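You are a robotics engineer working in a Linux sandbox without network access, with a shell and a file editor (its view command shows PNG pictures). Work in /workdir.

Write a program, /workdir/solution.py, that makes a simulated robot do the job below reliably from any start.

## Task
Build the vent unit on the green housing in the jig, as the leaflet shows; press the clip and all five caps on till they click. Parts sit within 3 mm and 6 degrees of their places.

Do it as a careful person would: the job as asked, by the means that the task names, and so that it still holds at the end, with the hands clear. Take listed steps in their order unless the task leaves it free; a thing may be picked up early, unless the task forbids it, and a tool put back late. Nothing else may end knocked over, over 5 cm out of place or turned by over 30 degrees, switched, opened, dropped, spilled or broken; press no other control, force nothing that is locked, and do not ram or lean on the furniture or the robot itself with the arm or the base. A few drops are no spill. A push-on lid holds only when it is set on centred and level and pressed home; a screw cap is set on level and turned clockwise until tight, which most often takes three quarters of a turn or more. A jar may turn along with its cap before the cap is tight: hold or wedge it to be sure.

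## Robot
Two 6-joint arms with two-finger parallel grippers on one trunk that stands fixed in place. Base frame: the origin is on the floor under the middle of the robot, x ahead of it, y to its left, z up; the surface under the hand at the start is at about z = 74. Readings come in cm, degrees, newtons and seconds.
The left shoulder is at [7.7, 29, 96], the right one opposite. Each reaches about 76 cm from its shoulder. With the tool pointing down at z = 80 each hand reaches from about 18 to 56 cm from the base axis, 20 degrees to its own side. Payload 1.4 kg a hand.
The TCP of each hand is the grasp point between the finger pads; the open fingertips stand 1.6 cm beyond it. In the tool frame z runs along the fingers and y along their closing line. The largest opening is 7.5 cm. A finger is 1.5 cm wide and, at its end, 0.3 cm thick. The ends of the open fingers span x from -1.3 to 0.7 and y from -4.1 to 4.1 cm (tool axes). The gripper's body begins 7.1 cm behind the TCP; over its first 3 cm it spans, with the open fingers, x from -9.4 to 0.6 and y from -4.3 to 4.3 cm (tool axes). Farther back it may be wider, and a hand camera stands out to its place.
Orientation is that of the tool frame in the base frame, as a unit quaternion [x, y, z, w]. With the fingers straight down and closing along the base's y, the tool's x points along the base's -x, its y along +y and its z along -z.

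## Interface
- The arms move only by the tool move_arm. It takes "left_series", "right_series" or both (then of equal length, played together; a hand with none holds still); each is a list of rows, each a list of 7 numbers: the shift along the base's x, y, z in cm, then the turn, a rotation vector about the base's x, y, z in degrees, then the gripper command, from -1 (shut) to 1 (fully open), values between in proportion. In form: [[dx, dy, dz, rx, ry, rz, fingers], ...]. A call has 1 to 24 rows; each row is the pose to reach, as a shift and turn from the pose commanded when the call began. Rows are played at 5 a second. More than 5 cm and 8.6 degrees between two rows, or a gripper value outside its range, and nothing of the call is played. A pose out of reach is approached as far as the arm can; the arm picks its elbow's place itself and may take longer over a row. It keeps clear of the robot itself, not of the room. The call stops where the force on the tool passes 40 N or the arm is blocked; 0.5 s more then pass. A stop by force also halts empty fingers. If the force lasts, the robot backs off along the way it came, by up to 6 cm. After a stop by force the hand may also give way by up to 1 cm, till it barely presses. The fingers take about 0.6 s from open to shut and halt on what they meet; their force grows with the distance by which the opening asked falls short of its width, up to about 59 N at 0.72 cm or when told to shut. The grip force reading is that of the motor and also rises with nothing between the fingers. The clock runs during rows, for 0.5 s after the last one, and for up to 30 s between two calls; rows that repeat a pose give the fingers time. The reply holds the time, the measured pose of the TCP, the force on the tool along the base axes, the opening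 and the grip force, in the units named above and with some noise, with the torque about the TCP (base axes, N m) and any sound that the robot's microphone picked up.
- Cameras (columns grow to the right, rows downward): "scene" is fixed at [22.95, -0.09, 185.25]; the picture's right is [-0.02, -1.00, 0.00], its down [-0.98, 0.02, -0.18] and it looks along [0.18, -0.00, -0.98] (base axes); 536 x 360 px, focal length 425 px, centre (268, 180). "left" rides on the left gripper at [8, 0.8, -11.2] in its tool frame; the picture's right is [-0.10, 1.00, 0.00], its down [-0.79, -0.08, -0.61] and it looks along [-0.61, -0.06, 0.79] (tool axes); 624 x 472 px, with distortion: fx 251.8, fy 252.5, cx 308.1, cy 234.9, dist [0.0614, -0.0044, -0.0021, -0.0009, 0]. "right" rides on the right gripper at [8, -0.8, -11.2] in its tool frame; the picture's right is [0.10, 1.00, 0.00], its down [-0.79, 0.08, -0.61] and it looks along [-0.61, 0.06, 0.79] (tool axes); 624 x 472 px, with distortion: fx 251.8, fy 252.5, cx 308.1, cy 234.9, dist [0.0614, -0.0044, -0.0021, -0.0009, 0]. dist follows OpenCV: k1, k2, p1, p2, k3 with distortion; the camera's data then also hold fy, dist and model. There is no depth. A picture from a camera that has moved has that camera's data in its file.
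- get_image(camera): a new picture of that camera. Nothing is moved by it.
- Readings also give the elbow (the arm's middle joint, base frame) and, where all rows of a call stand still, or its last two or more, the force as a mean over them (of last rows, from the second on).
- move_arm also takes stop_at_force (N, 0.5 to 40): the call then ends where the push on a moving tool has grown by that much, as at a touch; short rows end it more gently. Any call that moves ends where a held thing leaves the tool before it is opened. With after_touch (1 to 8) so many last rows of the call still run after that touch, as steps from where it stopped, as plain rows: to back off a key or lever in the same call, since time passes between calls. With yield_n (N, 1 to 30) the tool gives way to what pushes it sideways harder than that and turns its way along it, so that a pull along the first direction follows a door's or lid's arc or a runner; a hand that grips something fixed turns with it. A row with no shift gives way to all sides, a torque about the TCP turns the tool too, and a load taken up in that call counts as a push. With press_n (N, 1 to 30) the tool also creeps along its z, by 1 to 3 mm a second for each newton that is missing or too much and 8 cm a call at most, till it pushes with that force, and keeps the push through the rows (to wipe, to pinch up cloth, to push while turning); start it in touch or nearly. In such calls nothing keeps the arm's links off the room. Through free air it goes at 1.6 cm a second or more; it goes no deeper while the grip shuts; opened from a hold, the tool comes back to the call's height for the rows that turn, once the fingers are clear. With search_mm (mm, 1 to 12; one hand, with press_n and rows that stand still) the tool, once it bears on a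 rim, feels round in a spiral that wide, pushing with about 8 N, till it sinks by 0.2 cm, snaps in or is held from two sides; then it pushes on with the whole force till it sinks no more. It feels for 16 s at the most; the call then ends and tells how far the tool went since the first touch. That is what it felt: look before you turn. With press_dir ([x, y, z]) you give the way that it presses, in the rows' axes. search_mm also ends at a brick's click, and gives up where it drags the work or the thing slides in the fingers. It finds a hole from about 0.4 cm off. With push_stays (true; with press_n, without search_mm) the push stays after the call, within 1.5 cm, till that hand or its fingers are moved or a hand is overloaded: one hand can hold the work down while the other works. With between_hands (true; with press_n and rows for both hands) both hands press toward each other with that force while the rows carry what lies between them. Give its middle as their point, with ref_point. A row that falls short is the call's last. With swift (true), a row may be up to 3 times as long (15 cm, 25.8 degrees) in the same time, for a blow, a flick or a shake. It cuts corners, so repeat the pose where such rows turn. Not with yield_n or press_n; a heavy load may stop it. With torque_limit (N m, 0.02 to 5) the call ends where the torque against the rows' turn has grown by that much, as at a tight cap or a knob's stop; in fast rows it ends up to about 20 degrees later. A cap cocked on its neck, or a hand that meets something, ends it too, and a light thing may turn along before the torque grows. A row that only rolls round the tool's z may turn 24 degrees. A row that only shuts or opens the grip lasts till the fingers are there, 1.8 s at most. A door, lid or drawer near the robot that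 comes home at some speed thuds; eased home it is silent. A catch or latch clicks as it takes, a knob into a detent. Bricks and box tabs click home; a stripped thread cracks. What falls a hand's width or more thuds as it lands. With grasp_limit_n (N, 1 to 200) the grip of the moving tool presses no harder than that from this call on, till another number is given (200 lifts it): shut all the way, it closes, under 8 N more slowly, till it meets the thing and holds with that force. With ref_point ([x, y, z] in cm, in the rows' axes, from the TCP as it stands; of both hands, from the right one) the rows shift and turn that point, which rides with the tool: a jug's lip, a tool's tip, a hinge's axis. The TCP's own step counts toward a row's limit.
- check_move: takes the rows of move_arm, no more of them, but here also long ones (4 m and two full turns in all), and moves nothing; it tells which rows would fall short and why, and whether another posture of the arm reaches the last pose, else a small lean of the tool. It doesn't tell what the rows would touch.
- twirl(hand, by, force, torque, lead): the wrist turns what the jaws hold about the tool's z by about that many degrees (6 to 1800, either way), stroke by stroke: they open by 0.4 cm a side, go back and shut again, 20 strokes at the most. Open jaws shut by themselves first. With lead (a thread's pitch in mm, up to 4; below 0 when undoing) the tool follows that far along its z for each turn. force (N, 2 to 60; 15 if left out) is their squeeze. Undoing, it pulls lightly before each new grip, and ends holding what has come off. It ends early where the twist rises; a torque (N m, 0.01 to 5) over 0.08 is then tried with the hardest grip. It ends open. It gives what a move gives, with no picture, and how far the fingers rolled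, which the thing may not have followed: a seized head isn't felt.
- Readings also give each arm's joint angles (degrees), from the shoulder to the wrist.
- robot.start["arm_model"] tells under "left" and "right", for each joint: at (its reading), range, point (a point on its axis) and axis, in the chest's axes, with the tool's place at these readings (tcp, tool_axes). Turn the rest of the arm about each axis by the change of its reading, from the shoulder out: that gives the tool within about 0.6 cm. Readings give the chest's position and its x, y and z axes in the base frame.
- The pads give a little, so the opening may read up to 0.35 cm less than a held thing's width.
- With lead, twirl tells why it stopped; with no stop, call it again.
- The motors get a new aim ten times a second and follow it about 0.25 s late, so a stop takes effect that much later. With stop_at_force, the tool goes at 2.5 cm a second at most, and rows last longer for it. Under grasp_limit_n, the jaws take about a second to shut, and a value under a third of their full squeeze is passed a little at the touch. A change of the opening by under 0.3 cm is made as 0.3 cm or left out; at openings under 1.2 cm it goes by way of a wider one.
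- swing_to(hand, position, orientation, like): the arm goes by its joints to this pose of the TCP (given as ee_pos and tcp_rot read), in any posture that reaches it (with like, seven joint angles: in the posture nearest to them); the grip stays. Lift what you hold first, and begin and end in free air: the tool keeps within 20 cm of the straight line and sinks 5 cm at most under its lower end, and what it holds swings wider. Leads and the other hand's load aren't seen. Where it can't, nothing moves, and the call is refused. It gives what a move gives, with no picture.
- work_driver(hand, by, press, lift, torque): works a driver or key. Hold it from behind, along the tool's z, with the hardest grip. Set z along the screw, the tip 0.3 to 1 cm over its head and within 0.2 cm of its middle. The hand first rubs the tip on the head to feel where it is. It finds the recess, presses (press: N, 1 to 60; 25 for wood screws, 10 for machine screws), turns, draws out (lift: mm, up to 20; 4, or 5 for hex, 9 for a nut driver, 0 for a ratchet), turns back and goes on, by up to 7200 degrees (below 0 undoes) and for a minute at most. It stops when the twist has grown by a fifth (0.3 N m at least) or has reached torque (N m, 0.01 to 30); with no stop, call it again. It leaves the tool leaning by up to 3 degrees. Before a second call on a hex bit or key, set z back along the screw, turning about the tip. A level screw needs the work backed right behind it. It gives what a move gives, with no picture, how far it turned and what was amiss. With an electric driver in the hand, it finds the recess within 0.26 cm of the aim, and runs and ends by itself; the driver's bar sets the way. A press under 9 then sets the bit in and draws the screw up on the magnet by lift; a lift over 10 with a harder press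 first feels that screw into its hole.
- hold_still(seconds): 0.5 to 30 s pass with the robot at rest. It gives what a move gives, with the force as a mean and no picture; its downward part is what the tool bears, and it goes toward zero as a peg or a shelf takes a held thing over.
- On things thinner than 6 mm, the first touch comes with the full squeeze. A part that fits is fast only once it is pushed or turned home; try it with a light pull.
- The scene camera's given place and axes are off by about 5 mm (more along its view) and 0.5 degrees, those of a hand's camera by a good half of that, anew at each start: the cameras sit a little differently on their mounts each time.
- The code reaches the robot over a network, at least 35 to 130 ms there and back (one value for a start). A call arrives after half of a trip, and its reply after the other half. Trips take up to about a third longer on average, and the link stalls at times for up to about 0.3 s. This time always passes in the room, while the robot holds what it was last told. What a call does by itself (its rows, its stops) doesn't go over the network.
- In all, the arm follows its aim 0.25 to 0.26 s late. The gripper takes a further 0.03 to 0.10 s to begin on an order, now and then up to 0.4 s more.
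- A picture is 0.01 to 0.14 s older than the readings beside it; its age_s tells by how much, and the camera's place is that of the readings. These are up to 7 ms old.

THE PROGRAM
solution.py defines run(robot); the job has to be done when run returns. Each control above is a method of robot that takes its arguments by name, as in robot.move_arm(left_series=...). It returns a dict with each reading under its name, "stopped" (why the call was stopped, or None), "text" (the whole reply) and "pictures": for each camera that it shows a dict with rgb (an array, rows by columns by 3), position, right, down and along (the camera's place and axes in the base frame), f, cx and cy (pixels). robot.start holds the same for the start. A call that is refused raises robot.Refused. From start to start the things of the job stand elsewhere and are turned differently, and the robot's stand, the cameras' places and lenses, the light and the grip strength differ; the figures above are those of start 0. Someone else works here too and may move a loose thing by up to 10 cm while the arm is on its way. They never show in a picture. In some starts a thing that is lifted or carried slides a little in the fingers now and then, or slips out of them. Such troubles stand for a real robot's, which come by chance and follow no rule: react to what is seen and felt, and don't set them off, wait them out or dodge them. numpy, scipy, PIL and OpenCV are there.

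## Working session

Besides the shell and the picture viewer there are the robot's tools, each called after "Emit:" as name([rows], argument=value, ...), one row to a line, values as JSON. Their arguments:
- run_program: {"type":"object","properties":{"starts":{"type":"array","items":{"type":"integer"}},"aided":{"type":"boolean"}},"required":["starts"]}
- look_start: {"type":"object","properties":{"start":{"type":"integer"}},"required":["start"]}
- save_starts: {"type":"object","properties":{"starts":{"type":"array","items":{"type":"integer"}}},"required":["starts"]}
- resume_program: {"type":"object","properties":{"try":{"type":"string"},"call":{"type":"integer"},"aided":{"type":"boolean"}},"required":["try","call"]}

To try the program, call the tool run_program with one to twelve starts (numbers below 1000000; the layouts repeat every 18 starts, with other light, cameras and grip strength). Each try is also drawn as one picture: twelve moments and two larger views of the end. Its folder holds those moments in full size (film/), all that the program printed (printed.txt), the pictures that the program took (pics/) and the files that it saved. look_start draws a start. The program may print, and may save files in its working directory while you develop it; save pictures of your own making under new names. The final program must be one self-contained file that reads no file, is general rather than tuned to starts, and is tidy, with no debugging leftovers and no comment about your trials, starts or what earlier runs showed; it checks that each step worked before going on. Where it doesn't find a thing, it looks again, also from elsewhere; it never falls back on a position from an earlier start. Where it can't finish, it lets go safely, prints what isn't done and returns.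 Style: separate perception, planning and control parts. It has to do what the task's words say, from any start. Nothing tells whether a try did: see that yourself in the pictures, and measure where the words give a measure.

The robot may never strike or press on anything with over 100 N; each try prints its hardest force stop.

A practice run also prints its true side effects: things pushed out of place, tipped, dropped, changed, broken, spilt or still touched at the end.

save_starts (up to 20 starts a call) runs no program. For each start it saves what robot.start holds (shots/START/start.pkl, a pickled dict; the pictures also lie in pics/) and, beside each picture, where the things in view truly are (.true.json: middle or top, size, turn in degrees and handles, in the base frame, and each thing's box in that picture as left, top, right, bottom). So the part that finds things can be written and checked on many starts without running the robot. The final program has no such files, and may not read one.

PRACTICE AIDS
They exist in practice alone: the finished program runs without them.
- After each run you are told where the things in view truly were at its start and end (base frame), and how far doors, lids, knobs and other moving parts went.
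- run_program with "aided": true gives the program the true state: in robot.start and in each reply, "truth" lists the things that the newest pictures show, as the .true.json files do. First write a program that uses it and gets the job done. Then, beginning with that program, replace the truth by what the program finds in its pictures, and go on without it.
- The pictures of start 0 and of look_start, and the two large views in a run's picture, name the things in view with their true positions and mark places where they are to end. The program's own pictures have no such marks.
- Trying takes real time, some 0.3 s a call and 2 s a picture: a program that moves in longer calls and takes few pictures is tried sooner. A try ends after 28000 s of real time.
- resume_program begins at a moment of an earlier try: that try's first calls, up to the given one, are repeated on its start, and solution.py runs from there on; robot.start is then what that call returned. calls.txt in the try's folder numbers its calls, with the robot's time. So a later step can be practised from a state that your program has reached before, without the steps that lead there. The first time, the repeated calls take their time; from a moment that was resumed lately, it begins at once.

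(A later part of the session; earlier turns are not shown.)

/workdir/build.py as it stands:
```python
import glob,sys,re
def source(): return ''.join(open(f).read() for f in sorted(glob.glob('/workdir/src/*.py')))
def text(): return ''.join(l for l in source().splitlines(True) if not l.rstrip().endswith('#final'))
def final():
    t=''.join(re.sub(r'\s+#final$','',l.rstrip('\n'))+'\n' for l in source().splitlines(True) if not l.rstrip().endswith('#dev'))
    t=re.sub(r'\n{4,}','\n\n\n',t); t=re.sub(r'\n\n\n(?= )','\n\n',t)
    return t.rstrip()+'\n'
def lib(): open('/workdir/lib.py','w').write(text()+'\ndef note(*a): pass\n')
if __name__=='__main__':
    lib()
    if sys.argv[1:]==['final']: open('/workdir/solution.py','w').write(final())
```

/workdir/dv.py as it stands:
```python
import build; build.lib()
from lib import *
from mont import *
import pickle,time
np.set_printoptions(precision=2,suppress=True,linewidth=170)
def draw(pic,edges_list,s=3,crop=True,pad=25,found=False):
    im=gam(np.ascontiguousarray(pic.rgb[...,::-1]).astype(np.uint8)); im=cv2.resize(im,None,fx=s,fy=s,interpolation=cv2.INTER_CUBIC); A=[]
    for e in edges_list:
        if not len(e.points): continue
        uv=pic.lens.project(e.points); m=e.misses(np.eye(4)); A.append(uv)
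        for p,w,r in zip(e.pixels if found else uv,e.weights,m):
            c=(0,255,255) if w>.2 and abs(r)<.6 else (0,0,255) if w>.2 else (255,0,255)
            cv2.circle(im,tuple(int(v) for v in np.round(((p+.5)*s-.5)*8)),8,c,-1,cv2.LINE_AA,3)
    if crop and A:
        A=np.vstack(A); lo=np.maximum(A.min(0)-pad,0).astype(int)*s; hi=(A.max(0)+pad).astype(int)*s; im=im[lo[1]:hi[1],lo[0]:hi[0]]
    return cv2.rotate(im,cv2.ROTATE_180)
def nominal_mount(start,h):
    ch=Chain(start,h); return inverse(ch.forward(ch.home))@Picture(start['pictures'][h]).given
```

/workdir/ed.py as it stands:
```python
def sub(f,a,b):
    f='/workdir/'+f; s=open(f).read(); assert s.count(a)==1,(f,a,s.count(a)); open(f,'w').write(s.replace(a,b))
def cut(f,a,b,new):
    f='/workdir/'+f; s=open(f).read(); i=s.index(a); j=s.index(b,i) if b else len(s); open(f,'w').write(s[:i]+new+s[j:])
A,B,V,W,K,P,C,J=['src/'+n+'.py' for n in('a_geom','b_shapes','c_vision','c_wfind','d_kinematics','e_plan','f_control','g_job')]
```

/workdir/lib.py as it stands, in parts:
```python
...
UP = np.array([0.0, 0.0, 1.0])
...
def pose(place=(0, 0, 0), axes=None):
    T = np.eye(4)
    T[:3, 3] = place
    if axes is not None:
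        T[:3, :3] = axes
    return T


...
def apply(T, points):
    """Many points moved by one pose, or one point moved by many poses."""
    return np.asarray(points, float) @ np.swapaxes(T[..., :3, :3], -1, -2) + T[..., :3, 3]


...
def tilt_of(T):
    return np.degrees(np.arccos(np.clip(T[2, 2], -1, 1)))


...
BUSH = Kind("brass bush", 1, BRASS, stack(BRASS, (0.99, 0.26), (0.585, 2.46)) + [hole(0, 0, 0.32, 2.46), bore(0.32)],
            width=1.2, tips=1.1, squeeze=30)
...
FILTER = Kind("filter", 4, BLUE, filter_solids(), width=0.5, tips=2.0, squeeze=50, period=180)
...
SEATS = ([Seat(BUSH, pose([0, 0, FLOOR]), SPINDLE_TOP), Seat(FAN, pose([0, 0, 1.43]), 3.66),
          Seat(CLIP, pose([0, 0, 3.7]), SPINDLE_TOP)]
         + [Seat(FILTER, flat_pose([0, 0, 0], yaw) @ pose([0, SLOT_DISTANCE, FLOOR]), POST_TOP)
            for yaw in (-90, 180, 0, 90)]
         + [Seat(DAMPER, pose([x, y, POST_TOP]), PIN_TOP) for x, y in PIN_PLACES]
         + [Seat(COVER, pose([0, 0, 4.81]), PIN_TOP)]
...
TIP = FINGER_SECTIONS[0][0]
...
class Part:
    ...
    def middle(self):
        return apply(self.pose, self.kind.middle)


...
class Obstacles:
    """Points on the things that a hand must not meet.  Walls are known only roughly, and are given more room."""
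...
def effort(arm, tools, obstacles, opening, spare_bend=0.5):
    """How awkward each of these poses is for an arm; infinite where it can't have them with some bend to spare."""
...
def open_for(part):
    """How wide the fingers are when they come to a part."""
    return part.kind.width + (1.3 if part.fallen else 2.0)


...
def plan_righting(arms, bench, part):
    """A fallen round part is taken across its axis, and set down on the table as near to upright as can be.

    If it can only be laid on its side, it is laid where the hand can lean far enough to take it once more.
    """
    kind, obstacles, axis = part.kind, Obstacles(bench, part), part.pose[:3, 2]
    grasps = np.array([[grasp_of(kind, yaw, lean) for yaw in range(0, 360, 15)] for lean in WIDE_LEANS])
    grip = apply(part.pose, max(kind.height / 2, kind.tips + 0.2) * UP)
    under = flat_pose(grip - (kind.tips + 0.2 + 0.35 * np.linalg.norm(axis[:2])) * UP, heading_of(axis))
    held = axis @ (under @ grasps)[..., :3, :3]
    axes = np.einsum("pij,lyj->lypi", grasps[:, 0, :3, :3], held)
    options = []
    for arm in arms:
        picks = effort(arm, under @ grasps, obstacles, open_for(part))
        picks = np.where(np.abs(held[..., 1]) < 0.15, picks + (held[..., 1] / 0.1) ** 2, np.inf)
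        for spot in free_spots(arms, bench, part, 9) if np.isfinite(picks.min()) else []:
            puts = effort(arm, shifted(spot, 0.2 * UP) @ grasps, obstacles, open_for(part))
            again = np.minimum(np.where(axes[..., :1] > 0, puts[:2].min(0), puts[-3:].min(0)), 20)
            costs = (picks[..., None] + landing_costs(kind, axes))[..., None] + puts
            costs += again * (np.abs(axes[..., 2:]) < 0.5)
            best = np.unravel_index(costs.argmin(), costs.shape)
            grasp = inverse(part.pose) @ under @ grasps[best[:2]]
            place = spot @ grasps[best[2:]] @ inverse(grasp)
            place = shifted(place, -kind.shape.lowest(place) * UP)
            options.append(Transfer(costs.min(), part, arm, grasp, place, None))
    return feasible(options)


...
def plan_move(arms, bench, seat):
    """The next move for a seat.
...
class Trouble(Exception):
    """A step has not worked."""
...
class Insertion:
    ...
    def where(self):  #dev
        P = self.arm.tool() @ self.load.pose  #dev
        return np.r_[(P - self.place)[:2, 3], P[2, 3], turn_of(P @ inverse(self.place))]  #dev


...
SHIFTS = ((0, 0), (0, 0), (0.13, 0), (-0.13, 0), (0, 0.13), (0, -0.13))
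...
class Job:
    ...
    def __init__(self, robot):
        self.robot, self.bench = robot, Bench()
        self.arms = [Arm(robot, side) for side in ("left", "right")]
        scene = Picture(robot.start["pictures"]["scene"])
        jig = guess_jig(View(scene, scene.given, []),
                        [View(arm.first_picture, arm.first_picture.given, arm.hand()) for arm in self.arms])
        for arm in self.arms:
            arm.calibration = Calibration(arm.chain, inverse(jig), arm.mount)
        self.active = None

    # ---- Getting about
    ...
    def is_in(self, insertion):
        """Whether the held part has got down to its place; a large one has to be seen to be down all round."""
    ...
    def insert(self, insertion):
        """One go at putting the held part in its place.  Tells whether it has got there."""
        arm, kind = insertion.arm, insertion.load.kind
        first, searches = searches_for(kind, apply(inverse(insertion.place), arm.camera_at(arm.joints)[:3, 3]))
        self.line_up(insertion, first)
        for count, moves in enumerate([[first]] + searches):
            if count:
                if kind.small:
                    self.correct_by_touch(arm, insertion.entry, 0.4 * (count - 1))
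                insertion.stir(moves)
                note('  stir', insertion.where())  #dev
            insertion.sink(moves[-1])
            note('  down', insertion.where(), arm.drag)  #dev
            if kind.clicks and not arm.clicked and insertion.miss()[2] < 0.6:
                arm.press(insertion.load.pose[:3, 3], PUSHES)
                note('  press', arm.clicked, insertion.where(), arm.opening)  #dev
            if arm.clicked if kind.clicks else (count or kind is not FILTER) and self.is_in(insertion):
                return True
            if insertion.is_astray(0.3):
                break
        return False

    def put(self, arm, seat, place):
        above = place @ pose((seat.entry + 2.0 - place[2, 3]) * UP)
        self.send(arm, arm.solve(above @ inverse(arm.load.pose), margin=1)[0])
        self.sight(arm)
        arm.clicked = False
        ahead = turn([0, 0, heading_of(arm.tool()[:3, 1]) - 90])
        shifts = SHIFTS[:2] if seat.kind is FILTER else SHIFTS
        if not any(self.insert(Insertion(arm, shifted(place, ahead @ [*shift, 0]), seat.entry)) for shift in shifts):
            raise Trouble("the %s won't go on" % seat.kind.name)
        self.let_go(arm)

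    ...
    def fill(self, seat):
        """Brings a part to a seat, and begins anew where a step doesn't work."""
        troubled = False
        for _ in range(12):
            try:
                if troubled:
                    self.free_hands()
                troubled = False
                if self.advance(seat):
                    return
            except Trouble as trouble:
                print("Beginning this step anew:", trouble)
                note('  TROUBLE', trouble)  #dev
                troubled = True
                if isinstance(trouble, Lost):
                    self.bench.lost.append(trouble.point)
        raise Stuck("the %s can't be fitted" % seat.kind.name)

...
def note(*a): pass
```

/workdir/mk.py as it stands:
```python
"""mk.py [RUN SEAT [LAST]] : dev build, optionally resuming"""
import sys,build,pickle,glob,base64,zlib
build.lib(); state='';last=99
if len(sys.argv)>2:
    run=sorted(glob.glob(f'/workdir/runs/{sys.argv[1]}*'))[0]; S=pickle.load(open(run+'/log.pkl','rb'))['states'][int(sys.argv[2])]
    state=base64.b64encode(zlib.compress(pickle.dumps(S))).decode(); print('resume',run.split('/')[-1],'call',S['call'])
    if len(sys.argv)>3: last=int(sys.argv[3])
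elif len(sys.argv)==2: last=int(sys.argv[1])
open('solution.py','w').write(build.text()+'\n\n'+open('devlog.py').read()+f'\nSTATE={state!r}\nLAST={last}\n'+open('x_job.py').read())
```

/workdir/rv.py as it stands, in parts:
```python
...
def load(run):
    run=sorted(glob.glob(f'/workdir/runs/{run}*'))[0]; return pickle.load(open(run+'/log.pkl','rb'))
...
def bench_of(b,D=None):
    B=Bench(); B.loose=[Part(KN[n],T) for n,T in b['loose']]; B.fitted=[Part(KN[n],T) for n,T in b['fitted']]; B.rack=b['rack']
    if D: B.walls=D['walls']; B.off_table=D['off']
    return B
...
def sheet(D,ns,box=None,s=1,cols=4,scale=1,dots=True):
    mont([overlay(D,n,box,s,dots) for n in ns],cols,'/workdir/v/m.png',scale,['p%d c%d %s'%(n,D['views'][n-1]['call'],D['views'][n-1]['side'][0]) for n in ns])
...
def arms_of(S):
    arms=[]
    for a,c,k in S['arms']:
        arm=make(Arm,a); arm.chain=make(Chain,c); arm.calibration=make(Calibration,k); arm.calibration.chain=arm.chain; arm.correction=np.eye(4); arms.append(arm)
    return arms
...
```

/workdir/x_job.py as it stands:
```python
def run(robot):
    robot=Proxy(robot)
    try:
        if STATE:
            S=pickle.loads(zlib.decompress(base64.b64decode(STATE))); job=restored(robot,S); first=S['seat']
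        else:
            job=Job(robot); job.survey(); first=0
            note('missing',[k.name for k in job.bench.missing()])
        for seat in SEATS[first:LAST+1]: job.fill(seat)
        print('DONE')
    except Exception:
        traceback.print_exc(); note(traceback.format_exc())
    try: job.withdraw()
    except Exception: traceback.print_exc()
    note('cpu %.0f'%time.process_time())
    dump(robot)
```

```bash
cd /workdir && for s in 40 43 53; do echo "## $s"; grep -E "DROP|TROUBLE|found|None|STUCK|stopped|REFUSED|missed" runs/040_start$s/notes.txt | grep -v "dropped for practice" | cut -c1-110 | head -60; done; echo; sed -n '/c64 p23/,/c103 /p' runs/040_start48/notes.txt | cut -c1-170
```

```text
## 40
[c53 p18 t108] DROP brass bush 0.89 [-0.42  0.19  7.04]
[c62 p22 t123]   found brass bush True [-1.75 -0.29  2.41] tilt 0
[c92 p28 t169]   found brass bush False [-14.73   6.17   1.23] tilt 0
[c156 p35 t239] DROP fan wheel 0.36 [  5.78 -17.14   8.08]
[c166 p39 t254]   found fan wheel False [  5.96 -25.8    1.09] tilt 0
[c226 p47 t321] DROP spindle clip 0.46 [-6.9  -0.97  8.74]
[c235 p51 t334]   found spindle clip False [-10.77  -1.46   0.46] tilt 0
[c292 p58 t413] DROP filter 0.96 [5.88 0.09 6.24]
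[c300 p61 t431]   found filter True [11.39  5.45  0.62] tilt 10
[c300 p61 t431] STUCK no arm can take the filter to its place
[c310 p63 t449] DROP filter 0.46 [ 7.94 10.75  8.27]
[c317 p66 t464]   found filter True [11.64  5.33  0.16] tilt 6
[c317 p66 t464] STUCK no arm can take the filter to its place
[c331 p68 t485] DROP filter 1.08 [0.36 6.25 6.37]
[c340 p72 t501]   found filter True [-3.37 11.18  0.65] tilt 12
[c567 p81 t800]   TROUBLE the filter won't go on
[c597 p85 t858]   found filter True [ 5.39 19.39  1.14] tilt 21
[c599 p86 t867]   TROUBLE the filter isn't where it was
[c608 p90 t882]   found filter True [ 3.51 18.15  2.53] tilt 12
[c666 p100 t961] DROP filter 0.55 [0.82 8.   8.1 ]
[c673 p103 t974]   found filter True [ 8.98 21.71  2.28] tilt 26
[c673 p103 t974] STUCK no arm can take the filter to its place
[c692 p105 t1007]     reply move_arm stopped in row 7 (right hand): the held thing left the tool; the commande
[c694 p105 t1009]   TROUBLE the rubber damper has slipped out of the fingers
[c703 p109 t1025]   found rubber damper False [ -7.65 -29.58   0.59] tilt 0
[c758 p116 t1098]   TROUBLE the rubber damper isn't where it was
[c768 p120 t1116]   found rubber damper False [-13.91 -12.17   0.59] tilt 0
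[c788 p122 t1148] DROP rubber damper 0.74 [3.84 2.29 8.21]
[c795 p125 t1161]   found rubber damper True [-1.68 -5.6   1.65] tilt 1
[c828 p131 t1212]   found rubber damper False [-18.27 -15.09   0.59] tilt 0
[c888 p138 t1291] DROP rubber damper 0.39 [ -4.33 -13.83   8.28]
[c897 p142 t1303]   found rubber damper False [ -5.05 -18.26   0.59] tilt 0
[c985 p153 t1408] DROP rubber damper 0.31 [-1.59 -9.49  8.42]
[c994 p157 t1421]   found rubber damper False [ -2.29 -13.59   0.59] tilt 0
[c1100 p171 t1554] DROP corner cap 1.04 [ 5.83 -5.71  8.24]
[c1109 p175 t1568]   found corner cap True [  6.09 -13.46   0.68] tilt 179
[c1146 p181 t1622]   found corner cap True [-18.51 -17.86   0.79] tilt 90
[c1181 p187 t1674]   found corner cap False [-18.08 -17.93   0.68] tilt 0
[c1286 p199 t1816] DROP corner cap 0.67 [ -5.5  -13.86   8.76]
[c1295 p203 t1829]   found corner cap True [ -6.01 -19.43   0.8 ] tilt 89
[c1335 p209 t1884]   found corner cap True [-18.26 -17.94   0.83] tilt 87
[c1374 p215 t1940]   found corner cap False [-14.94   0.08   0.68] tilt 0
[c1437 p222 t2018] DROP corner cap 0.64 [-7.02  3.72  8.11]
[c1444 p225 t2032]   found corner cap True [ 2.4  -0.49  5.8 ] tilt 29
[c1444 p225 t2032] STUCK no arm can take the corner cap to its place
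[c1464 p227 t2060] DROP dust cap 0.54 [  4.99 -21.21   8.63]
[c1473 p231 t2073]   found dust cap False [  3.44 -32.95   0.72] tilt 0
## 43
[c91 p23 t150] DROP fan wheel 0.48 [ 2.99 -9.11  8.31]
[c100 p27 t164]   found fan wheel False [  4.24 -16.59   1.09] tilt 0
[c151 p35 t224] DROP spindle clip 0.71 [-11.04  -3.59   8.13]
[c160 p39 t238]   found spindle clip True [  0.51 -15.52   0.9 ] tilt 90
[c198 p45 t294]   found spindle clip False [-18.23  21.21   0.47] tilt 0
[c250 p50 t359]     reply move_arm stopped in row 3 (left hand): the arm was blocked (hand on something outsid
[c267 p51 t382]     reply move_arm stopped in row 3 (left hand): the arm was blocked (hand on something outsid
[c299 p52 t416]     reply move_arm stopped in row 3 (left hand): the arm was blocked (hand on something outsid
[c315 p53 t438]     reply move_arm stopped in row 3 (left hand): the arm was blocked (hand on something outsid
[c332 p54 t460]     reply move_arm stopped in row 3 (left hand): the arm was blocked (hand on something outsid
[c358 p55 t487]     reply move_arm stopped in row 3 (left hand): the arm was blocked (hand on something outsid
[c381 p56 t513]     reply move_arm stopped in row 3 (left hand): the arm was blocked; the commanded pose is no
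[c398 p57 t537]     reply move_arm stopped in row 3 (left hand): the arm was blocked (hand on something outsid
[c427 p58 t568]     reply move_arm stopped in row 3 (left hand): the arm was blocked (hand on something outsid
[c443 p59 t589]     reply move_arm stopped in row 3 (left hand): the arm was blocked (hand on something outsid
[c459 p60 t611]     reply move_arm stopped in row 3 (left hand): the arm was blocked (hand on something outsid
[c486 p61 t638]     reply move_arm stopped in row 3 (left hand): the arm was blocked (hand on something outsid
[c502 p62 t660]     reply move_arm stopped in row 3 (left hand): the arm was blocked (hand on something outsid
[c518 p63 t682]     reply move_arm stopped in row 3 (left hand): the arm was blocked (hand on something outsid
[c549 p64 t714]     reply move_arm stopped in row 3 (left hand): the arm was blocked (hand on something outsid
[c568 p65 t738]     reply move_arm stopped in row 3 (left hand): the arm was blocked (hand on something outsid
[c584 p66 t760]     reply move_arm stopped in row 3 (left hand): the arm was blocked (hand on something outsid
[c587 p66 t764]   TROUBLE the spindle clip won't go on
[c652 p72 t846] DROP filter 1.01 [5.83 0.17 6.04]
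[c661 p76 t864]   found filter True [ 3.85 -0.94  2.99] tilt 0
[c693 p82 t921]   found filter True [ -0.2  -17.57   0.19] tilt 0
[c767 p93 t1030] DROP filter 0.94 [ 0.15 -6.46  6.07]
[c776 p97 t1046]   found filter True [ 0.65 -8.71  1.17] tilt 12
[c893 p116 t1215] DROP filter 0.72 [-1.85  4.71  7.87]
[c903 p120 t1233]   found filter True [ 4.34 13.04  0.6 ] tilt 4
[c988 p132 t1364] DROP rubber damper 0.95 [ 5.54 -5.82  8.14]
[c998 p136 t1383]   found rubber damper True [  5.4  -27.01   0.89] tilt 89
[c1036 p142 t1438]   found rubber damper False [-18.   -20.96   0.59] tilt 0
[c1146 p156 t1584] DROP rubber damper 0.67 [ -2.3  -12.45   8.27]
[c1155 p160 t1596]   found rubber damper False [ -0.61 -21.74   0.59] tilt 0
[c1219 p168 t1677] DROP rubber damper 0.86 [-17.67   3.07   4.23]
[c1229 p172 t1696]   found rubber damper False [-12.04   0.26   0.59] tilt 0
[c1358 p189 t1844] DROP corner cap 0.88 [5.48 5.49 7.64]
[c1367 p193 t1857]   found corner cap True [ 3.55 -2.6   5.78] tilt 0
[c1400 p199 t1903]   found corner cap False [-11.4  -12.39   0.68] tilt 0
[c1502 p210 t2027] DROP corner cap 0.80 [-17.92  -6.08   4.21]
[c1511 p214 t2041]   found corner cap False [-16.19 -10.66   0.68] tilt 0
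[c1524 p216 t2062]   TROUBLE the corner cap isn't where it was
[c1533 p220 t2076]   found corner cap False [-19.43 -17.76   0.68] tilt 0
[c1593 p226 t2147]     reply move_arm stopped in row 6 (right hand): the held thing left the tool; the command
[c1595 p226 t2150] DROP dust cap 0.60 [ -9.35 -42.68   8.22]
[c1604 p230 t2163]   found dust cap False [-10.82 -48.68   0.72] tilt 0
## 53
[c160 p31 t255] DROP spindle clip 0.84 [-18.   -17.93   3.95]
[c169 p35 t269]   found spindle clip False [-18.05 -21.81   0.47] tilt 0
[c315 p56 t468] DROP filter 0.44 [ 6.71 17.31  8.14]
[c322 p59 t482]   found filter True [13.94 24.    2.53] tilt 16
[c379 p68 t565] DROP filter 1.10 [-6.07  0.15  5.96]
[c388 p72 t584]   found filter True [-6.21  1.19  4.45] tilt 20
[c546 p93 t800] DROP rubber damper 0.66 [-10.48  -3.46   7.61]
[c555 p97 t815]   found rubber damper False [ -1.5  -12.02   0.59] tilt 0
[c558 p98 t826]   TROUBLE the rubber damper isn't where it was
[c567 p102 t840]   found rubber damper False [ -7.69 -19.44   0.59] tilt 0

[c64 p23 t128]   inspect [-19.56  -6.51   0.81] 3 ('score 80', array([-19.57,  -6.52,   1.02]), array([-0.98,  0.03, -0.18]))
[c64 p23 t128]   found brass bush True [-19.57  -6.52   0.8 ] tilt 100
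[c64 p23 t128] brass bush cost 32.8 [-18.36  -6.56] -> [ -7.76 -17.67   1.  ] tilt 93
[c66 p24 t134]   measure 0.64/0.72 [0.04 0.02 0.01] [-0.62 -0.03 -0.06]
[c74 p24 t143]   table True 0.09
[c76 p25 t145]   measure 0.70/0.67 [-0.04 -0.03 -0.02] [-0.92 -0.07 -0.09]
[c77 p25 t147]   take right lean 93 err [0.06 0.1  0.08] [0.02 0.07 0.07] open 1.85
[c78 p25 t148]   TROUBLE the fingers have missed the brass bush
[c87 p29 t164]   inspect [-19.52  -6.41   0.55] 3 ('score 113', array([-19.58,  -6.5 ,   0.91]), array([-0.99,  0.  , -0.15]))
[c87 p29 t164]   found brass bush True [-19.58  -6.5    0.83] tilt 99
[c87 p29 t164] brass bush cost 32.6 [-18.36  -6.5 ] -> [ -7.76 -17.67   1.  ] tilt 92
[c89 p30 t170]   measure 0.66/0.70 [ 0.05 -0.06 -0.03] [0.11 0.2  0.01]
[c97 p30 t179]   table True 0.09
[c99 p31 t181]   measure 0.88/0.86 [-0.12  0.13 -0.01] [-1.26  0.52 -0.11]
[c102 p31 t184]   take right lean 92 err [ 0.03 -0.08 -0.05] [ 0.05 -0.1  -0.03] open 1.85
[c103 p31 t185]   TROUBLE the fingers have missed the brass bush
```

```bash
cd /workdir && awk '/c198 p45/,/c270 /' runs/040_start43/notes.txt | cut -c1-260 | head -40; awk '/c587 p66/,/=== seat 3/' runs/040_start43/notes.txt | cut -c1-200 | head -30; python3 - <<'EOF'
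from rv import *
D=load('040_start36')
seen=set()
for v in D['views'][200:248]:
    for t in v['truth'] or []:
        t=t if isinstance(t,dict) else None
        if t and 'corner' in t['name']: seen.add(tuple(t['centre']))
print(seen)
EOF
```

```text
[c198 p45 t294]   inspect [-18.34  21.28   0.47] 3 ('score 116', array([-18.23,  21.21,   0.48]), array([0.03, 0.07, 1.  ]))
[c198 p45 t294]   found spindle clip False [-18.23  21.21   0.47] tilt 0
[c198 p45 t294] spindle clip cost 3.8 [-18.23  21.21] -> [0.  0.  3.7] tilt 0
[c200 p46 t299]   measure 0.63/0.80 [-0.06 -0.06 -0.02] [-0.  0.  0.]
[c209 p46 t309]   table True -0.06
[c211 p47 t311]   measure 0.39/0.65 [ 0.04  0.08 -0.01] [0.01 0.01 0.  ]
[c212 p47 t313]   take left lean 14 err [-0.03 -0.01  0.07] [-0.02 -0.05  0.07] open 1.70
[c215 p48 t319]   load 0.88/0.94 36 [-0.07 -0.01 -0.17 -0.04 -0.57 -0.02] moved [-0.05  0.03 -0.17] anchor True [-0.02  0.   -0.04]
[c222 p49 t326]   load 0.81/0.89 36 [-0.09 -0.01 -0.14 -0.05  0.16 -0.01] moved [-0.02  0.03  0.03] anchor True [ 0.01 -0.02  0.03]
[c225 p49 t328]   gate [-0.01 -0.01  4.56  0.31  0.26  0.07]
[c228 p49 t330]   down [-0.07  0.04  4.17  0.32  0.33  0.04] 0.34
[c229 p49 t332]     push 7 False [-0.05  0.04 -0.05] [ 2.7 -0.9  8.2]
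[c230 p49 t333]     push 12 False [-0.1  -0.03 -0.12] [ 2.6  0.  12.4]
[c231 p49 t334]     push 16 False [-0.28  0.21 -0.58] [-1.8  0.8 13.2]
[c232 p49 t335]     push 20 False [-0.34  0.21 -0.7 ] [ 1.2 -0.5 17.9]
[c233 p49 t336]     push 25 False [-0.44  0.21 -0.84] [-0.2  0.6 21.3]
[c234 p49 t337]     push 30 False [-0.69  0.18 -1.47] [-0.9  0.2 25.7]
[c235 p49 t339]     push 35 False [-0.86  0.28 -2.  ] [ 0.4 -0.3 29.4]
[c236 p49 t340]   press False [-0.48  0.18  3.39  0.8   1.28 -0.04] 1.66
[c237 p50 t340]   load 0.91/0.94 36 [ 0.34 -0.06  0.16 -0.02  0.36 -0.03] moved [ 0.3  -0.32  0.29] anchor True [ 0.    0.1  -0.02]
[c237 p50 t340]   touch error 0.64 -0.89
[c240 p50 t348]   stir [-0.16  0.04  3.58  0.19  0.27 -0.16]
[c243 p50 t351]   down [ 0.09 -0.03  3.55 -0.04 -0.34 -0.09] 0.34
[c244 p50 t352]     push 7 False [-0.1   0.04 -0.05] [ 1.2 -0.6  6.5]
[c245 p50 t353]     push 12 False [-0.09  0.14 -0.17] [-2.1  0.9 10.3]
[c246 p50 t354]     push 16 False [-0.19  0.04 -0.22] [-0.3  0.  16. ]
[c247 p50 t355]     push 20 False [-0.31  0.06 -0.3 ] [-1.1  0.4 19.7]
[c248 p50 t356]     push 25 False [-0.46  0.21 -0.54] [ 1.3  0.8 23.3]
[c249 p50 t358]     push 30 False [-0.64  0.23 -0.98] [ 0.8 -0.6 26.4]
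[c250 p50 t359]     reply move_arm stopped in row 3 (left hand): the arm was blocked (hand on something outside); the commanded pose is now the measured one
[c252 p50 t361]     push 35 False [0.01 0.02 0.02] [ 2.1 -0.9  4.1]
[c253 p50 t363]   press False [ 0.1  -0.    3.57  0.02 -0.22 -0.13] 1.66
[c254 p51 t363]   load 0.85/0.91 23 [ 0.14 -0.05  0.22 -0.39 -3.4   0.01] moved [-0.11  0.1   0.07] anchor True [-0.04 -0.11  0.01]
[c254 p51 t363]   touch error 0.65 -0.93
[c257 p51 t371]   stir [-0.17  0.13  3.66  0.19  0.38  0.01]
[c260 p51 t374]   down [-0.06 -0.04  3.58  0.1   0.   -0.02] 0.34
[c261 p51 t375]     push 7 False [-0.06  0.04 -0.04] [0.7 0.  5.5]
[c262 p51 t376]     push 12 False [-0.04  0.1  -0.13] [ 1.1 -1.  12.2]
[c263 p51 t378]     push 16 False [-0.14 -0.06 -0.21] [-0.4  0.2 15.8]
[c264 p51 t379]     push 20 False [-0.16  0.07 -0.27] [ 1.3 -0.8 19.9]
[c587 p66 t764]   press False [-0.08  0.23  3.6   0.53  0.13 -0.01] 1.66
[c587 p66 t764]   TROUBLE the spindle clip won't go on
[c603 p66 t786] spindle clip cost 3.8 [-17.92  21.31] -> [0.  0.  3.7] tilt 0
[c605 p67 t788]   measure 0.71/0.82 [-0.38 -0.15 -0.05] [-0.01  0.    0.  ]
[c613 p67 t797]   table True -0.03
[c615 p68 t799]   measure 0.49/0.71 [ 0.02 -0.1  -0.02] [ 0.01  0.01 -0.  ]
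[c616 p68 t801]   take left lean 14 err [-0.02  0.06  0.07] [-0.06  0.09  0.1 ] open 1.66
[c619 p69 t808]   load 0.82/0.91 34 [ 0.1  -0.01 -0.04  0.01 -0.31 -0.  ] moved [ 0.07 -0.07 -0.04] anchor True [0.01 0.08 0.02]
[c625 p70 t813]   load 0.77/0.84 31 [ 0.07 -0.   -0.01 -0.   -0.07  0.  ] moved [-0.02  0.02  0.03] anchor True [ 0.01  0.02 -0.04]
[c629 p70 t816]   gate [-0.03  0.01  4.51  0.23  0.35 -0.01]
[c633 p70 t819]   down [ 0.1  -0.05  4.09  0.11  0.06 -0.01] 0.43
[c634 p70 t820]     push 7 False [-0.11  0.11 -0.31] [ 3.5 -0.9  6.3]
[c635 p70 t822]     push 12 False [-0.19  0.16 -0.47] [-2.5  1.2 10.3]
[c636 p70 t823]     push 16 False [-0.18  0.21 -0.53] [ 3.  -0.4 14.2]
[c637 p70 t824]     reply move_arm heard: snap
[c637 p70 t824]     push 20 True [-0.26  0.14 -0.69] [ 0.7  0.  17.7]
[c638 p70 t826]   press True [ 0.05 -0.03  3.79  0.1   0.18 -0.01] 1.66
[c641 p70 t830] === seat 3
{(57.4, -0.4, 79.8), (46.2, -0.5, 82.8), (46.2, -0.4, 81.2), (20.0, 5.2, 5.4), (46.2, -0.3, 79.8), (57.5, 10.8, 79.8), (65.3, -9.0, 74.7)}
```

```bash
cd /workdir && python3 - <<'EOF'
from rv import *
D=load('040_start43')
for n in list(range(44,56))+[66,67,70,71]:
    v=D['views'][n-1]; print(n,v['call'],[(t['name'][:6],t['centre'],t['yaw'],{k:x for k,x in t.items() if k not in('name','centre','yaw','box','handles')}) for t in v['truth'] if t['name'] in('spindle clip','fan wheel')])
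sheet(D,[45,47,49,50,51,70],(230,200,400,340),3,3,1,False)
EOF
grep -n "" runs/040_start43/calls.txt | sed -n '229,238p' | cut -c1-200
```

```text
44 196 [('fan wh', [51.8, 10.4, 76.6], 33.0, {'size': [8.4, 8.4, 2.2], 'tilt': 0, 'foot_top_z': [75.5, 77.7]}), ('spindl', [33.8, 31.4, 74.5], -25.0, {'size': [1.8, 1.8, 1.0], 'tilt': 0, 'foot_top_z': [74.0, 74.9]})]
45 198 [('fan wh', [51.8, 10.4, 76.6], 33.0, {'size': [8.4, 8.4, 2.2], 'tilt': 0, 'foot_top_z': [75.5, 77.7]}), ('spindl', [33.8, 31.4, 74.5], -25.0, {'size': [1.8, 1.8, 1.0], 'tilt': 0, 'foot_top_z': [74.0, 74.9]})]
46 200 [('fan wh', [51.8, 10.4, 76.6], 33.0, {'size': [8.4, 8.4, 2.2], 'tilt': 0, 'foot_top_z': [75.5, 77.7]}), ('spindl', [33.8, 31.4, 74.5], -25.0, {'size': [1.8, 1.8, 1.0], 'tilt': 0, 'foot_top_z': [74.0, 74.9]})]
47 211 [('fan wh', [51.8, 10.4, 76.6], 33.0, {'size': [8.4, 8.4, 2.2], 'tilt': 0, 'foot_top_z': [75.5, 77.7]}), ('spindl', [33.8, 31.4, 74.5], -25.0, {'size': [1.8, 1.8, 1.0], 'tilt': 0, 'foot_top_z': [74.0, 74.9]})]
48 215 [('fan wh', [51.8, 10.4, 76.6], 33.0, {'size': [8.4, 8.4, 2.2], 'tilt': 0, 'foot_top_z': [75.5, 77.7]}), ('spindl', [51.8, 10.5, 80.9], -89.0, {'size': [1.8, 1.8, 1.0], 'tilt': 1, 'foot_top_z': [80.4, 81.4]})]
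49 222 [('fan wh', [51.8, 10.4, 76.6], 33.0, {'size': [8.4, 8.4, 2.2], 'tilt': 0, 'foot_top_z': [75.5, 77.7]}), ('spindl', [51.7, 10.5, 79.6], -89.0, {'size': [1.8, 1.8, 1.0], 'tilt': 0, 'foot_top_z': [79.2, 80.1]})]
50 237 [('fan wh', [51.8, 10.4, 76.6], 33.0, {'size': [8.4, 8.4, 2.2], 'tilt': 0, 'foot_top_z': [75.5, 77.7]}), ('spindl', [51.2, 10.7, 78.6], -90.0, {'size': [1.8, 1.8, 1.0], 'tilt': 32, 'foot_top_z': [77.5, 79.7]})]
51 254 [('fan wh', [51.9, 10.4, 76.6], 33.0, {'size': [8.4, 8.4, 2.2], 'tilt': 0, 'foot_top_z': [75.5, 77.6]}), ('spindl', [51.5, 10.7, 78.5], -90.0, {'size': [1.8, 1.8, 1.0], 'tilt': 33, 'foot_top_z': [77.4, 79.6]})]
52 276 [('fan wh', [51.9, 10.4, 76.6], 33.0, {'size': [8.4, 8.4, 2.2], 'tilt': 0, 'foot_top_z': [75.5, 77.7]}), ('spindl', [51.5, 10.6, 79.8], -90.0, {'size': [1.8, 1.8, 1.0], 'tilt': 32, 'foot_top_z': [78.7, 80.8]})]
53 303 [('fan wh', [51.9, 10.4, 76.6], 33.0, {'size': [8.4, 8.4, 2.2], 'tilt': 0, 'foot_top_z': [75.5, 77.6]}), ('spindl', [51.5, 10.6, 78.5], -91.0, {'size': [1.8, 1.8, 1.0], 'tilt': 36, 'foot_top_z': [77.4, 79.7]})]
54 319 [('fan wh', [51.9, 10.4, 76.6], 33.0, {'size': [8.4, 8.4, 2.2], 'tilt': 0, 'foot_top_z': [75.5, 77.6]}), ('spindl', [51.4, 10.6, 78.6], -91.0, {'size': [1.8, 1.8, 1.0], 'tilt': 36, 'foot_top_z': [77.4, 79.7]})]
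55 341 [('fan wh', [51.9, 10.4, 76.6], 33.0, {'size': [8.4, 8.4, 2.2], 'tilt': 0, 'foot_top_z': [75.5, 77.7]}), ('spindl', [51.6, 10.7, 80.1], -91.0, {'size': [1.8, 1.8, 1.0], 'tilt': 35, 'foot_top_z': [78.9, 81.2]})]
66 572 [('fan wh', [51.9, 10.3, 76.6], 32.0, {'size': [8.4, 8.4, 2.2], 'tilt': 0, 'foot_top_z': [75.5, 77.6]}), ('spindl', [51.1, 11.0, 78.4], -92.0, {'size': [1.8, 1.8, 1.0], 'tilt': 37, 'foot_top_z': [77.3, 79.6]})]
67 605 [('fan wh', [51.9, 10.3, 76.6], 31.0, {'size': [8.4, 8.4, 2.2], 'tilt': 0, 'foot_top_z': [75.5, 77.7]}), ('spindl', [33.7, 31.1, 74.5], -40.0, {'size': [1.8, 1.8, 1.0], 'tilt': 0, 'foot_top_z': [74.0, 74.9]})]
70 625 [('fan wh', [51.9, 10.3, 76.6], 31.0, {'size': [8.4, 8.4, 2.2], 'tilt': 0, 'foot_top_z': [75.5, 77.7]}), ('spindl', [51.9, 10.4, 79.5], -86.0, {'size': [1.8, 1.8, 1.0], 'tilt': 0, 'foot_top_z': [79.0, 80.0]})]
71 643 [('fan wh', [51.9, 10.3, 76.6], 31.0, {'size': [8.4, 8.4, 2.2], 'tilt': 0, 'foot_top_z': [75.5, 77.7]}), ('spindl', [51.8, 10.3, 78.2], -86.0, {'size': [1.8, 1.8, 1.0], 'tilt': 0, 'foot_top_z': [77.7, 78.7]})]
229:229 331.5 s move_arm
230:230 332.8 s move_arm
231:231 334.0 s move_arm
232:232 335.1 s move_arm
233:233 336.3 s move_arm
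234:234 337.4 s move_arm
235:235 338.6 s move_arm
236:236 340.3 s move_arm
237:237 340.4 s get_image
238:238 343.8 s move_arm
```

View /workdir/v/m.png

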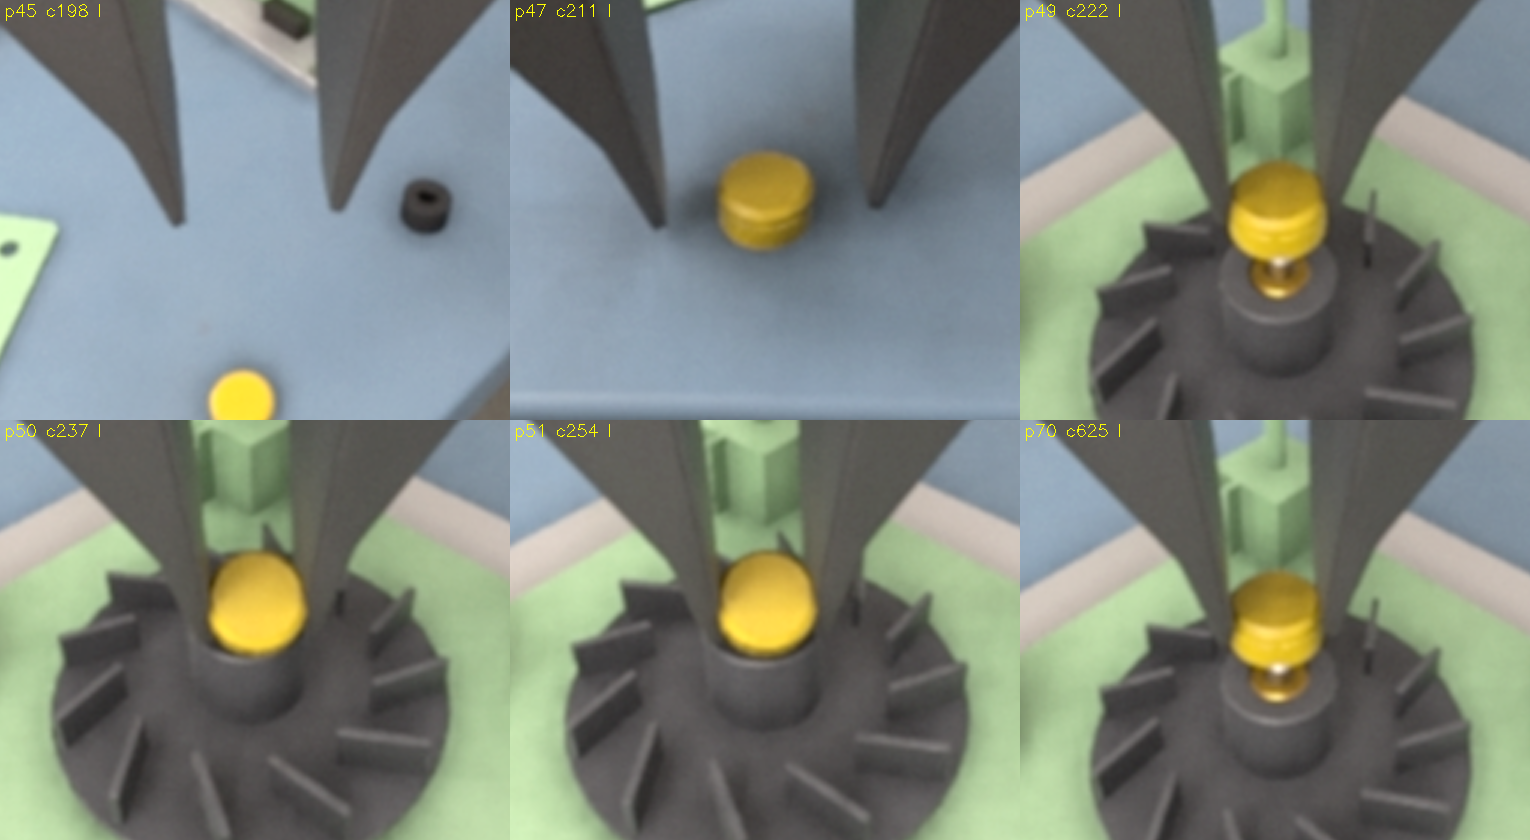

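```bash
cd /workdir && python3 - <<'EOF'
import glob,re,collections
C=collections.Counter()
for d in sorted(glob.glob('runs/02[5-9]*')+glob.glob('runs/03*')+glob.glob('runs/040*')):
    try: t=open(d+'/notes.txt').read()
    except FileNotFoundError: continue
    for part in t.split('=== seat ')[1:]:
        k=int(part.split()[0]); n=part.count('  press ')
        if n: C[n]+=1
        if n>1:
            seq=[]
            for l in part.split('\n'):
                if '  gate ' in l: seq.append('G')
                elif '  stir ' in l: seq.append('s')
                elif '  press ' in l: seq.append('P' if 'True' in l else 'p')
                elif 'TROUBLE' in l: seq.append('T')
                elif ' push ' in l: last=l
            print(d[5:],k,''.join(seq))
print(C)
# forces at which it clicked
F=collections.Counter()
for d in sorted(glob.glob('runs/03*')+glob.glob('runs/040*')):
    try: t=open(d+'/notes.txt').read()
    except FileNotFoundError: continue
    for part in t.split('=== seat ')[1:]:
        k=int(part.split()[0])
        for m in re.finditer(r'push (\d+) True',part): F[('clip' if k==2 else 'dust' if k==16 else 'cap',int(m[1]))]+=1
print(sorted(F.items()))
EOF
awk '/c340 p72/,/c610 /' runs/040_start40/notes.txt | grep -v rock | cut -c1-170 | head -48
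```

```text
040_start43 2 TGpspspGpspspGpspspGpspspGpspspGpspspTGP
Counter({1: 197, 19: 1})
[(('cap', 7), 1), (('cap', 12), 54), (('cap', 16), 1), (('cap', 25), 1), (('clip', 16), 11), (('clip', 20), 7), (('dust', 12), 14)]
[c340 p72 t501]   inspect [-3.79 11.23  1.61] 3 ('score 560', array([-3.37, 11.17,  0.64]), array([-0.29, -0.94,  0.2 ]))
[c340 p72 t501]   found filter True [-3.37 11.18  0.65] tilt 12
[c340 p72 t501] filter cost 4.7 [-3.37 11.12] -> [-22.38 -18.32  19.75] tilt 90
[c340 p72 t501] filter cost 8.3 [-22.6  -18.19] -> [0.   6.3  1.18] tilt 0
[c342 p73 t511]   measure 0.78/0.81 [-0.09 -0.08  0.  ] [-0.96 -0.62 -0.23]
[c344 p74 t514]   measure 0.79/0.86 [ 0.01 -0.11  0.01] [-0.19 -0.14 -0.11]
[c353 p74 t522]   take left lean 7 err [ 0.11 -0.11 -0.31] [ 0.2  -0.04 -0.44] open 3.41
[c357 p75 t532]   measure 0.82/0.74 [-0.51 -0.31 -0.09] [ 1.64  0.99 -0.57]
[c359 p76 t535]   measure 0.65/0.60 [-0.08 -0.11 -0.07] [-0.08  1.09 -0.33]
[c363 p76 t539]   take right lean 37 err [0.04 0.06 0.01] [ 0.01  0.1  -0.01] open 0.37
[c370 p77 t556]   load 0.65/0.72 46 [ 0.2  -0.   -0.18  0.09 -2.52  0.49] moved [ 0.31  0.01 -0.12] anchor True [ 0.1  -0.16 -0.16]
[c376 p78 t563]   load 0.57/0.67 43 [ 0.2  -0.01 -0.19  0.34 -1.96  0.65] moved [-0.02  0.01 -0.02] anchor True [0.14 0.07 0.05]
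[c381 p78 t567]   gate [ 0.3   0.05  3.96  0.18 -3.24 -0.07]
[c385 p78 t570]   down [ 0.7   0.32  3.84  0.82 -4.37 -0.28] 0.30
[c388 p78 t581]   stir [-0.04 -0.04  3.07  0.02  0.34 -0.01]
[c406 p78 t599]   down [-0.12 -0.01  1.52 -0.14 -4.    0.22] 0.30
[c407 p79 t599]   load 0.01/0.44 25 [ 0.2  -0.01 -0.19  0.34 -1.96  0.65] moved [0. 0. 0.] anchor True [-0.17  0.13  0.19]
[c407 p79 t599]   rim [0.24 0.82 0.53 0.53]
[c411 p79 t613]   stir [-0.28  0.25  1.86  0.01  0.37  0.29]
[c440 p79 t642]   down [-0.19  0.07  1.93 -1.01 -7.94  0.58] 0.30
[c443 p79 t651]   stir [-0.17  0.28  2.09  0.03  0.2   0.57]
[c473 p79 t682]   down [-0.2   0.04  1.92 -0.22 -7.51  0.32] 0.30
[c480 p80 t689]   load 0.57/0.74 38 [ 0.17 -0.01 -0.16  0.18 -1.67  0.67] moved [-0.04 -0.    0.03] anchor True [-0.09  0.08 -0.15]
[c481 p80 t691]   gate [ 0.25  0.04  4.06 -0.23 -3.49  0.07]
[c484 p80 t693]   down [ 0.49  0.27  3.92  0.26 -3.99  0.04] 0.30
[c487 p80 t704]   stir [-0.28  0.17  2.93  0.18  0.42  0.3 ]
[c511 p80 t730]   down [-0.21  0.08  1.68 -0.3  -7.84  0.72] 0.31
[c515 p80 t743]   stir [-0.2   0.13  1.91 -0.23 -0.01  0.35]
[c546 p80 t775]   down [-0.31  0.09  1.8   0.04 -7.68  0.51] 0.35
[c549 p80 t783]   stir [-0.22  0.12  1.88 -0.13  0.22  0.47]
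[c566 p80 t800]   down [-0.24  0.07  1.52 -0.19 -3.92  0.31] 0.30
[c567 p81 t800]   load 0.01/0.44 25 [ 0.17 -0.01 -0.16  0.18 -1.67  0.67] moved [0. 0. 0.] anchor True [0.02 0.   0.12]
[c567 p81 t800]   rim [0.17 0.75 0.46 0.46]
[c567 p81 t800]   TROUBLE the filter won't go on
[c597 p85 t858]   inspect [ 5.29 19.94  0.37] 3 ('score 58', array([ 5.39, 19.39,  1.14]), array([-0.14, -0.33,  0.93]))
[c597 p85 t858]   found filter True [ 5.39 19.39  1.14] tilt 21
[c597 p85 t858] filter cost 6.9 [ 5.65 19.97] -> [0.   6.3  1.18] tilt 0
[c599 p86 t867]   measure 0.24/0.52 [-0.18 -0.37  0.11] [-0.03 -0.74 -0.23]
[c599 p86 t867]   TROUBLE the filter isn't where it was
[c608 p90 t882]   inspect [ 3.64 18.17  2.49] 3 ('score 281', array([ 3.51, 18.15,  2.53]), array([-0.2 ,  0.  ,  0.98]))
[c608 p90 t882]   found filter True [ 3.51 18.15  2.53] tilt 12
[c608 p90 t882] filter cost 4.4 [ 3.87 18.15] -> [0.   6.3  1.18] tilt 0
[c610 p91 t892]   measure 0.98/0.99 [ 0.06 -0.06  0.09] [-0.19  0.09  0.05]
```

```bash
cd /workdir && python3 - <<'EOF'
from ed import *
sub(J,'''                note('  press', arm.clicked, insertion.where(), arm.opening)  #dev
            if arm.clicked if kind.clicks else (count or kind is not FILTER) and self.is_in(insertion):
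                return True
''','''                note('  press', arm.clicked, insertion.where(), arm.opening)  #dev
                if not arm.clicked:
                    raise Trouble("the %s hasn't clicked, and may have turned in the fingers" % kind.name)
            if arm.clicked if kind.clicks else (count or kind is not FILTER) and self.is_in(insertion):
                return True
''')
sub(J,'''        shifts = SHIFTS[:2] if seat.kind is FILTER else SHIFTS
''','''        shifts = itertools.islice(self.shifts, 2 if seat.kind is FILTER else 3)
''')
sub(J,'''        troubled = False
        for _ in range(12):
''','''        troubled, self.shifts = False, itertools.cycle(SHIFTS)
        for _ in range(12):
''')
sub(J,"        self.active = None\n","        self.active, self.shifts = None, None\n")
sub(P,'''        picks = effort(arm, under @ grasps, obstacles, open_for(part))
        picks = np.where(np.abs(held[..., 1]) < 0.15, picks + (held[..., 1] / 0.1) ** 2, np.inf)
''','''        picks = effort(arm, under @ grasps, obstacles, open_for(part)) + (held[..., 1] / 0.1) ** 2
        if kind is BUSH:
            picks = np.maximum(picks, effort(arm, under @ grasps, Obstacles(bench), kind.width + 0.5))
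        picks[np.abs(held[..., 1]) > 0.6] = np.inf
''')
sub(P,'''    If it can only be laid on its side, it is laid where the hand can lean far enough to take it once more.
''','''    If it can only be laid on its side, it is laid where the hand can lean far enough to take it once more.
    The fingers keep off the bush's flange.
''')
EOF
python3 build.py; cat > t56.py <<'EOF'
from rv import *
for run,n,k in(('040_start37',96,7),('040_start40',225,15),('040_start48',23,0),('040_start48',29,0),('040_start40',61,3),('040_start40',103,6)):
    D=load(run); S=D['states'][k]; arms=arms_of(S); v=D['views'][min(n,len(D['views'])-1)]
    b=v['bench'] if n<len(D['views']) else D['bench']; B=bench_of(b,D)
    for p,f in zip(B.loose,b['fallen']): p.fallen=f
    f=[p for p in B.loose if p.fallen]; print(run,[(p.kind.name,p.middle(),tilt_of(p.pose)) for p in f])
    if not f: continue
    m=plan_move(arms,B,SEATS[k])
    if isinstance(m,Transfer): T=m.part.pose@m.grasp; print('  ',m.arm.side,m.cost,'lean %.0f'%(180-tilt_of(T)),'tip',apply(m.grasp,TIP*UP),'axis in hand',m.grasp[2,:3],tilt_of(m.place))
    else: print('  ',m)
EOF
python3 t56.py; timeout 500 python3 t54.py 3 12 0 2>&1 | cut -c1-170
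```

```text
040_start37 [('rubber damper', array([ 2.37, -5.07,  2.16]), np.float64(89.66770100143654))]
   None
040_start40 []
040_start48 [('brass bush', array([-19.57,  -6.52,   0.8 ]), np.float64(100.12943623102608))]
   None
040_start48 [('brass bush', array([-19.58,  -6.5 ,   0.83]), np.float64(98.56965888176448))]
   left 37.95931214443016 lean 27 tip [0.33 0.02 1.15] axis in hand [ 0.95 -0.   -0.32] 92.56965323163443
040_start40 []
040_start40 []
start39 bush [-16. -29.] room 1.3 tilt 90 h66 | NONE 0s
start40 bush [-11.  -8.] room 2.0 tilt 90 h51 | r c34 l21>21 t90 @[-19. -24.] | r c4 l27>53 t10 @[-15.   6.] | UP 2s
start43 bush [-16.  -7.] room 1.9 tilt 90 h147 | l c5 l53>33 t4 @[-12.  18.] | UP 2s
start44 bush [-11.   2.] room 1.7 tilt 180 h-44 | NONE 0s
start45 bush [ -5. -17.] room 7.2 tilt 180 h-13 | NONE 0s
start46 bush [-13.   3.] room 3.7 tilt 180 h98 | NONE 0s
start50 bush [ -3. -26.] room 1.0 tilt 180 h103 | NONE 0s
start51 bush [-15.   2.] room 5.7 tilt 90 h-123 | l c5 l33>53 t4 @[ -6. -15.] | UP 1s
start53 bush [ 11. -15.] room 5.8 tilt 90 h107 | NONE 0s
start36 bush [-18.   3.] room 4.5 tilt 90 h-58 | r c6 l50>33 t7 @[-18.  -9.] | UP 1s
start37 bush [-13.   3.] room 3.6 tilt 90 h-19 | l c35 l0>0 t90 @[-16.  -8.] | l c4 l27>53 t10 @[ -6. -24.] | UP 2s
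start38 bush [ -4. -11.] room 1.4 tilt 90 h-90 | r c5 l46>33 t11 @[-18. -24.] | UP 1s
```

```bash
cd /workdir && python3 - <<'EOF'
from ed import *
sub(P,"max(kind.height / 2, kind.tips + 0.2) * UP","max(kind.height / 2, kind.height - 0.7) * UP")
EOF
python3 build.py; python3 t56.py | head -7; timeout 500 python3 t54.py 3 12 0 2>&1 | cut -c1-170
```

```text
040_start37 [('rubber damper', array([ 2.37, -5.07,  2.16]), np.float64(89.66770100143654))]
   None
040_start40 []
040_start48 [('brass bush', array([-19.57,  -6.52,   0.8 ]), np.float64(100.12943623102608))]
   left 15.91769606461615 lean 33 tip [ 0.22 -0.11  1.5 ] axis in hand [-0.89 -0.25 -0.37] 20.563043222239372
040_start48 [('brass bush', array([-19.58,  -6.5 ,   0.83]), np.float64(98.56965888176448))]
   left 15.586493932331203 lean 33 tip [ 0.23 -0.07  1.49] axis in hand [-0.88 -0.26 -0.4 ] 19.537745942737814
start39 bush [-16. -29.] room 1.3 tilt 90 h66 | NONE 0s
start40 bush [-11.  -8.] room 2.0 tilt 90 h51 | r c34 l42>42 t90 @[-20. -24.] | r c4 l27>53 t10 @[-15.   6.] | UP 2s
start43 bush [-16.  -7.] room 1.9 tilt 90 h147 | l c5 l53>33 t4 @[-12.  18.] | UP 2s
start44 bush [-11.   2.] room 1.7 tilt 180 h-44 | NONE 0s
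start45 bush [ -5. -17.] room 7.2 tilt 180 h-13 | NONE 0s
start46 bush [-13.   3.] room 3.7 tilt 180 h98 | NONE 0s
start50 bush [ -3. -26.] room 1.0 tilt 180 h103 | NONE 0s
start51 bush [-15.   2.] room 5.7 tilt 90 h-123 | r c5 l53>33 t4 @[-18. -12.] | UP 1s
start53 bush [ 11. -15.] room 5.8 tilt 90 h107 | l c12 l50>33 t7 @[-15.   9.] | UP 1s
start36 bush [-18.   3.] room 4.5 tilt 90 h-58 | r c6 l50>33 t7 @[-18.  -9.] | UP 2s
start37 bush [-13.   3.] room 3.6 tilt 90 h-19 | l c35 l0>0 t90 @[-16.  -7.] | l c4 l27>53 t10 @[ -6. -24.] | UP 2s
start38 bush [ -4. -11.] room 1.4 tilt 90 h-90 | r c5 l46>33 t11 @[-18. -24.] | UP 1s
```

```bash
cd /workdir && python3 - <<'EOF'
from ed import *
sub(P,"            picks = np.maximum(picks, effort(arm, under @ grasps, Obstacles(bench), kind.width + 0.5))\n","            picks += 60 * np.isinf(effort(arm, under @ grasps, Obstacles(bench), kind.width + 0.5))\n")
EOF
python3 mk.py 99; python3 -c "import solution"; python3 t56.py | sed -n 4,5p
```

```text
040_start48 [('brass bush', array([-19.57,  -6.52,   0.8 ]), np.float64(100.12943623102608))]
   left 15.91769606461615 lean 33 tip [ 0.22 -0.11  1.5 ] axis in hand [-0.89 -0.25 -0.37] 20.563043222239372
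```

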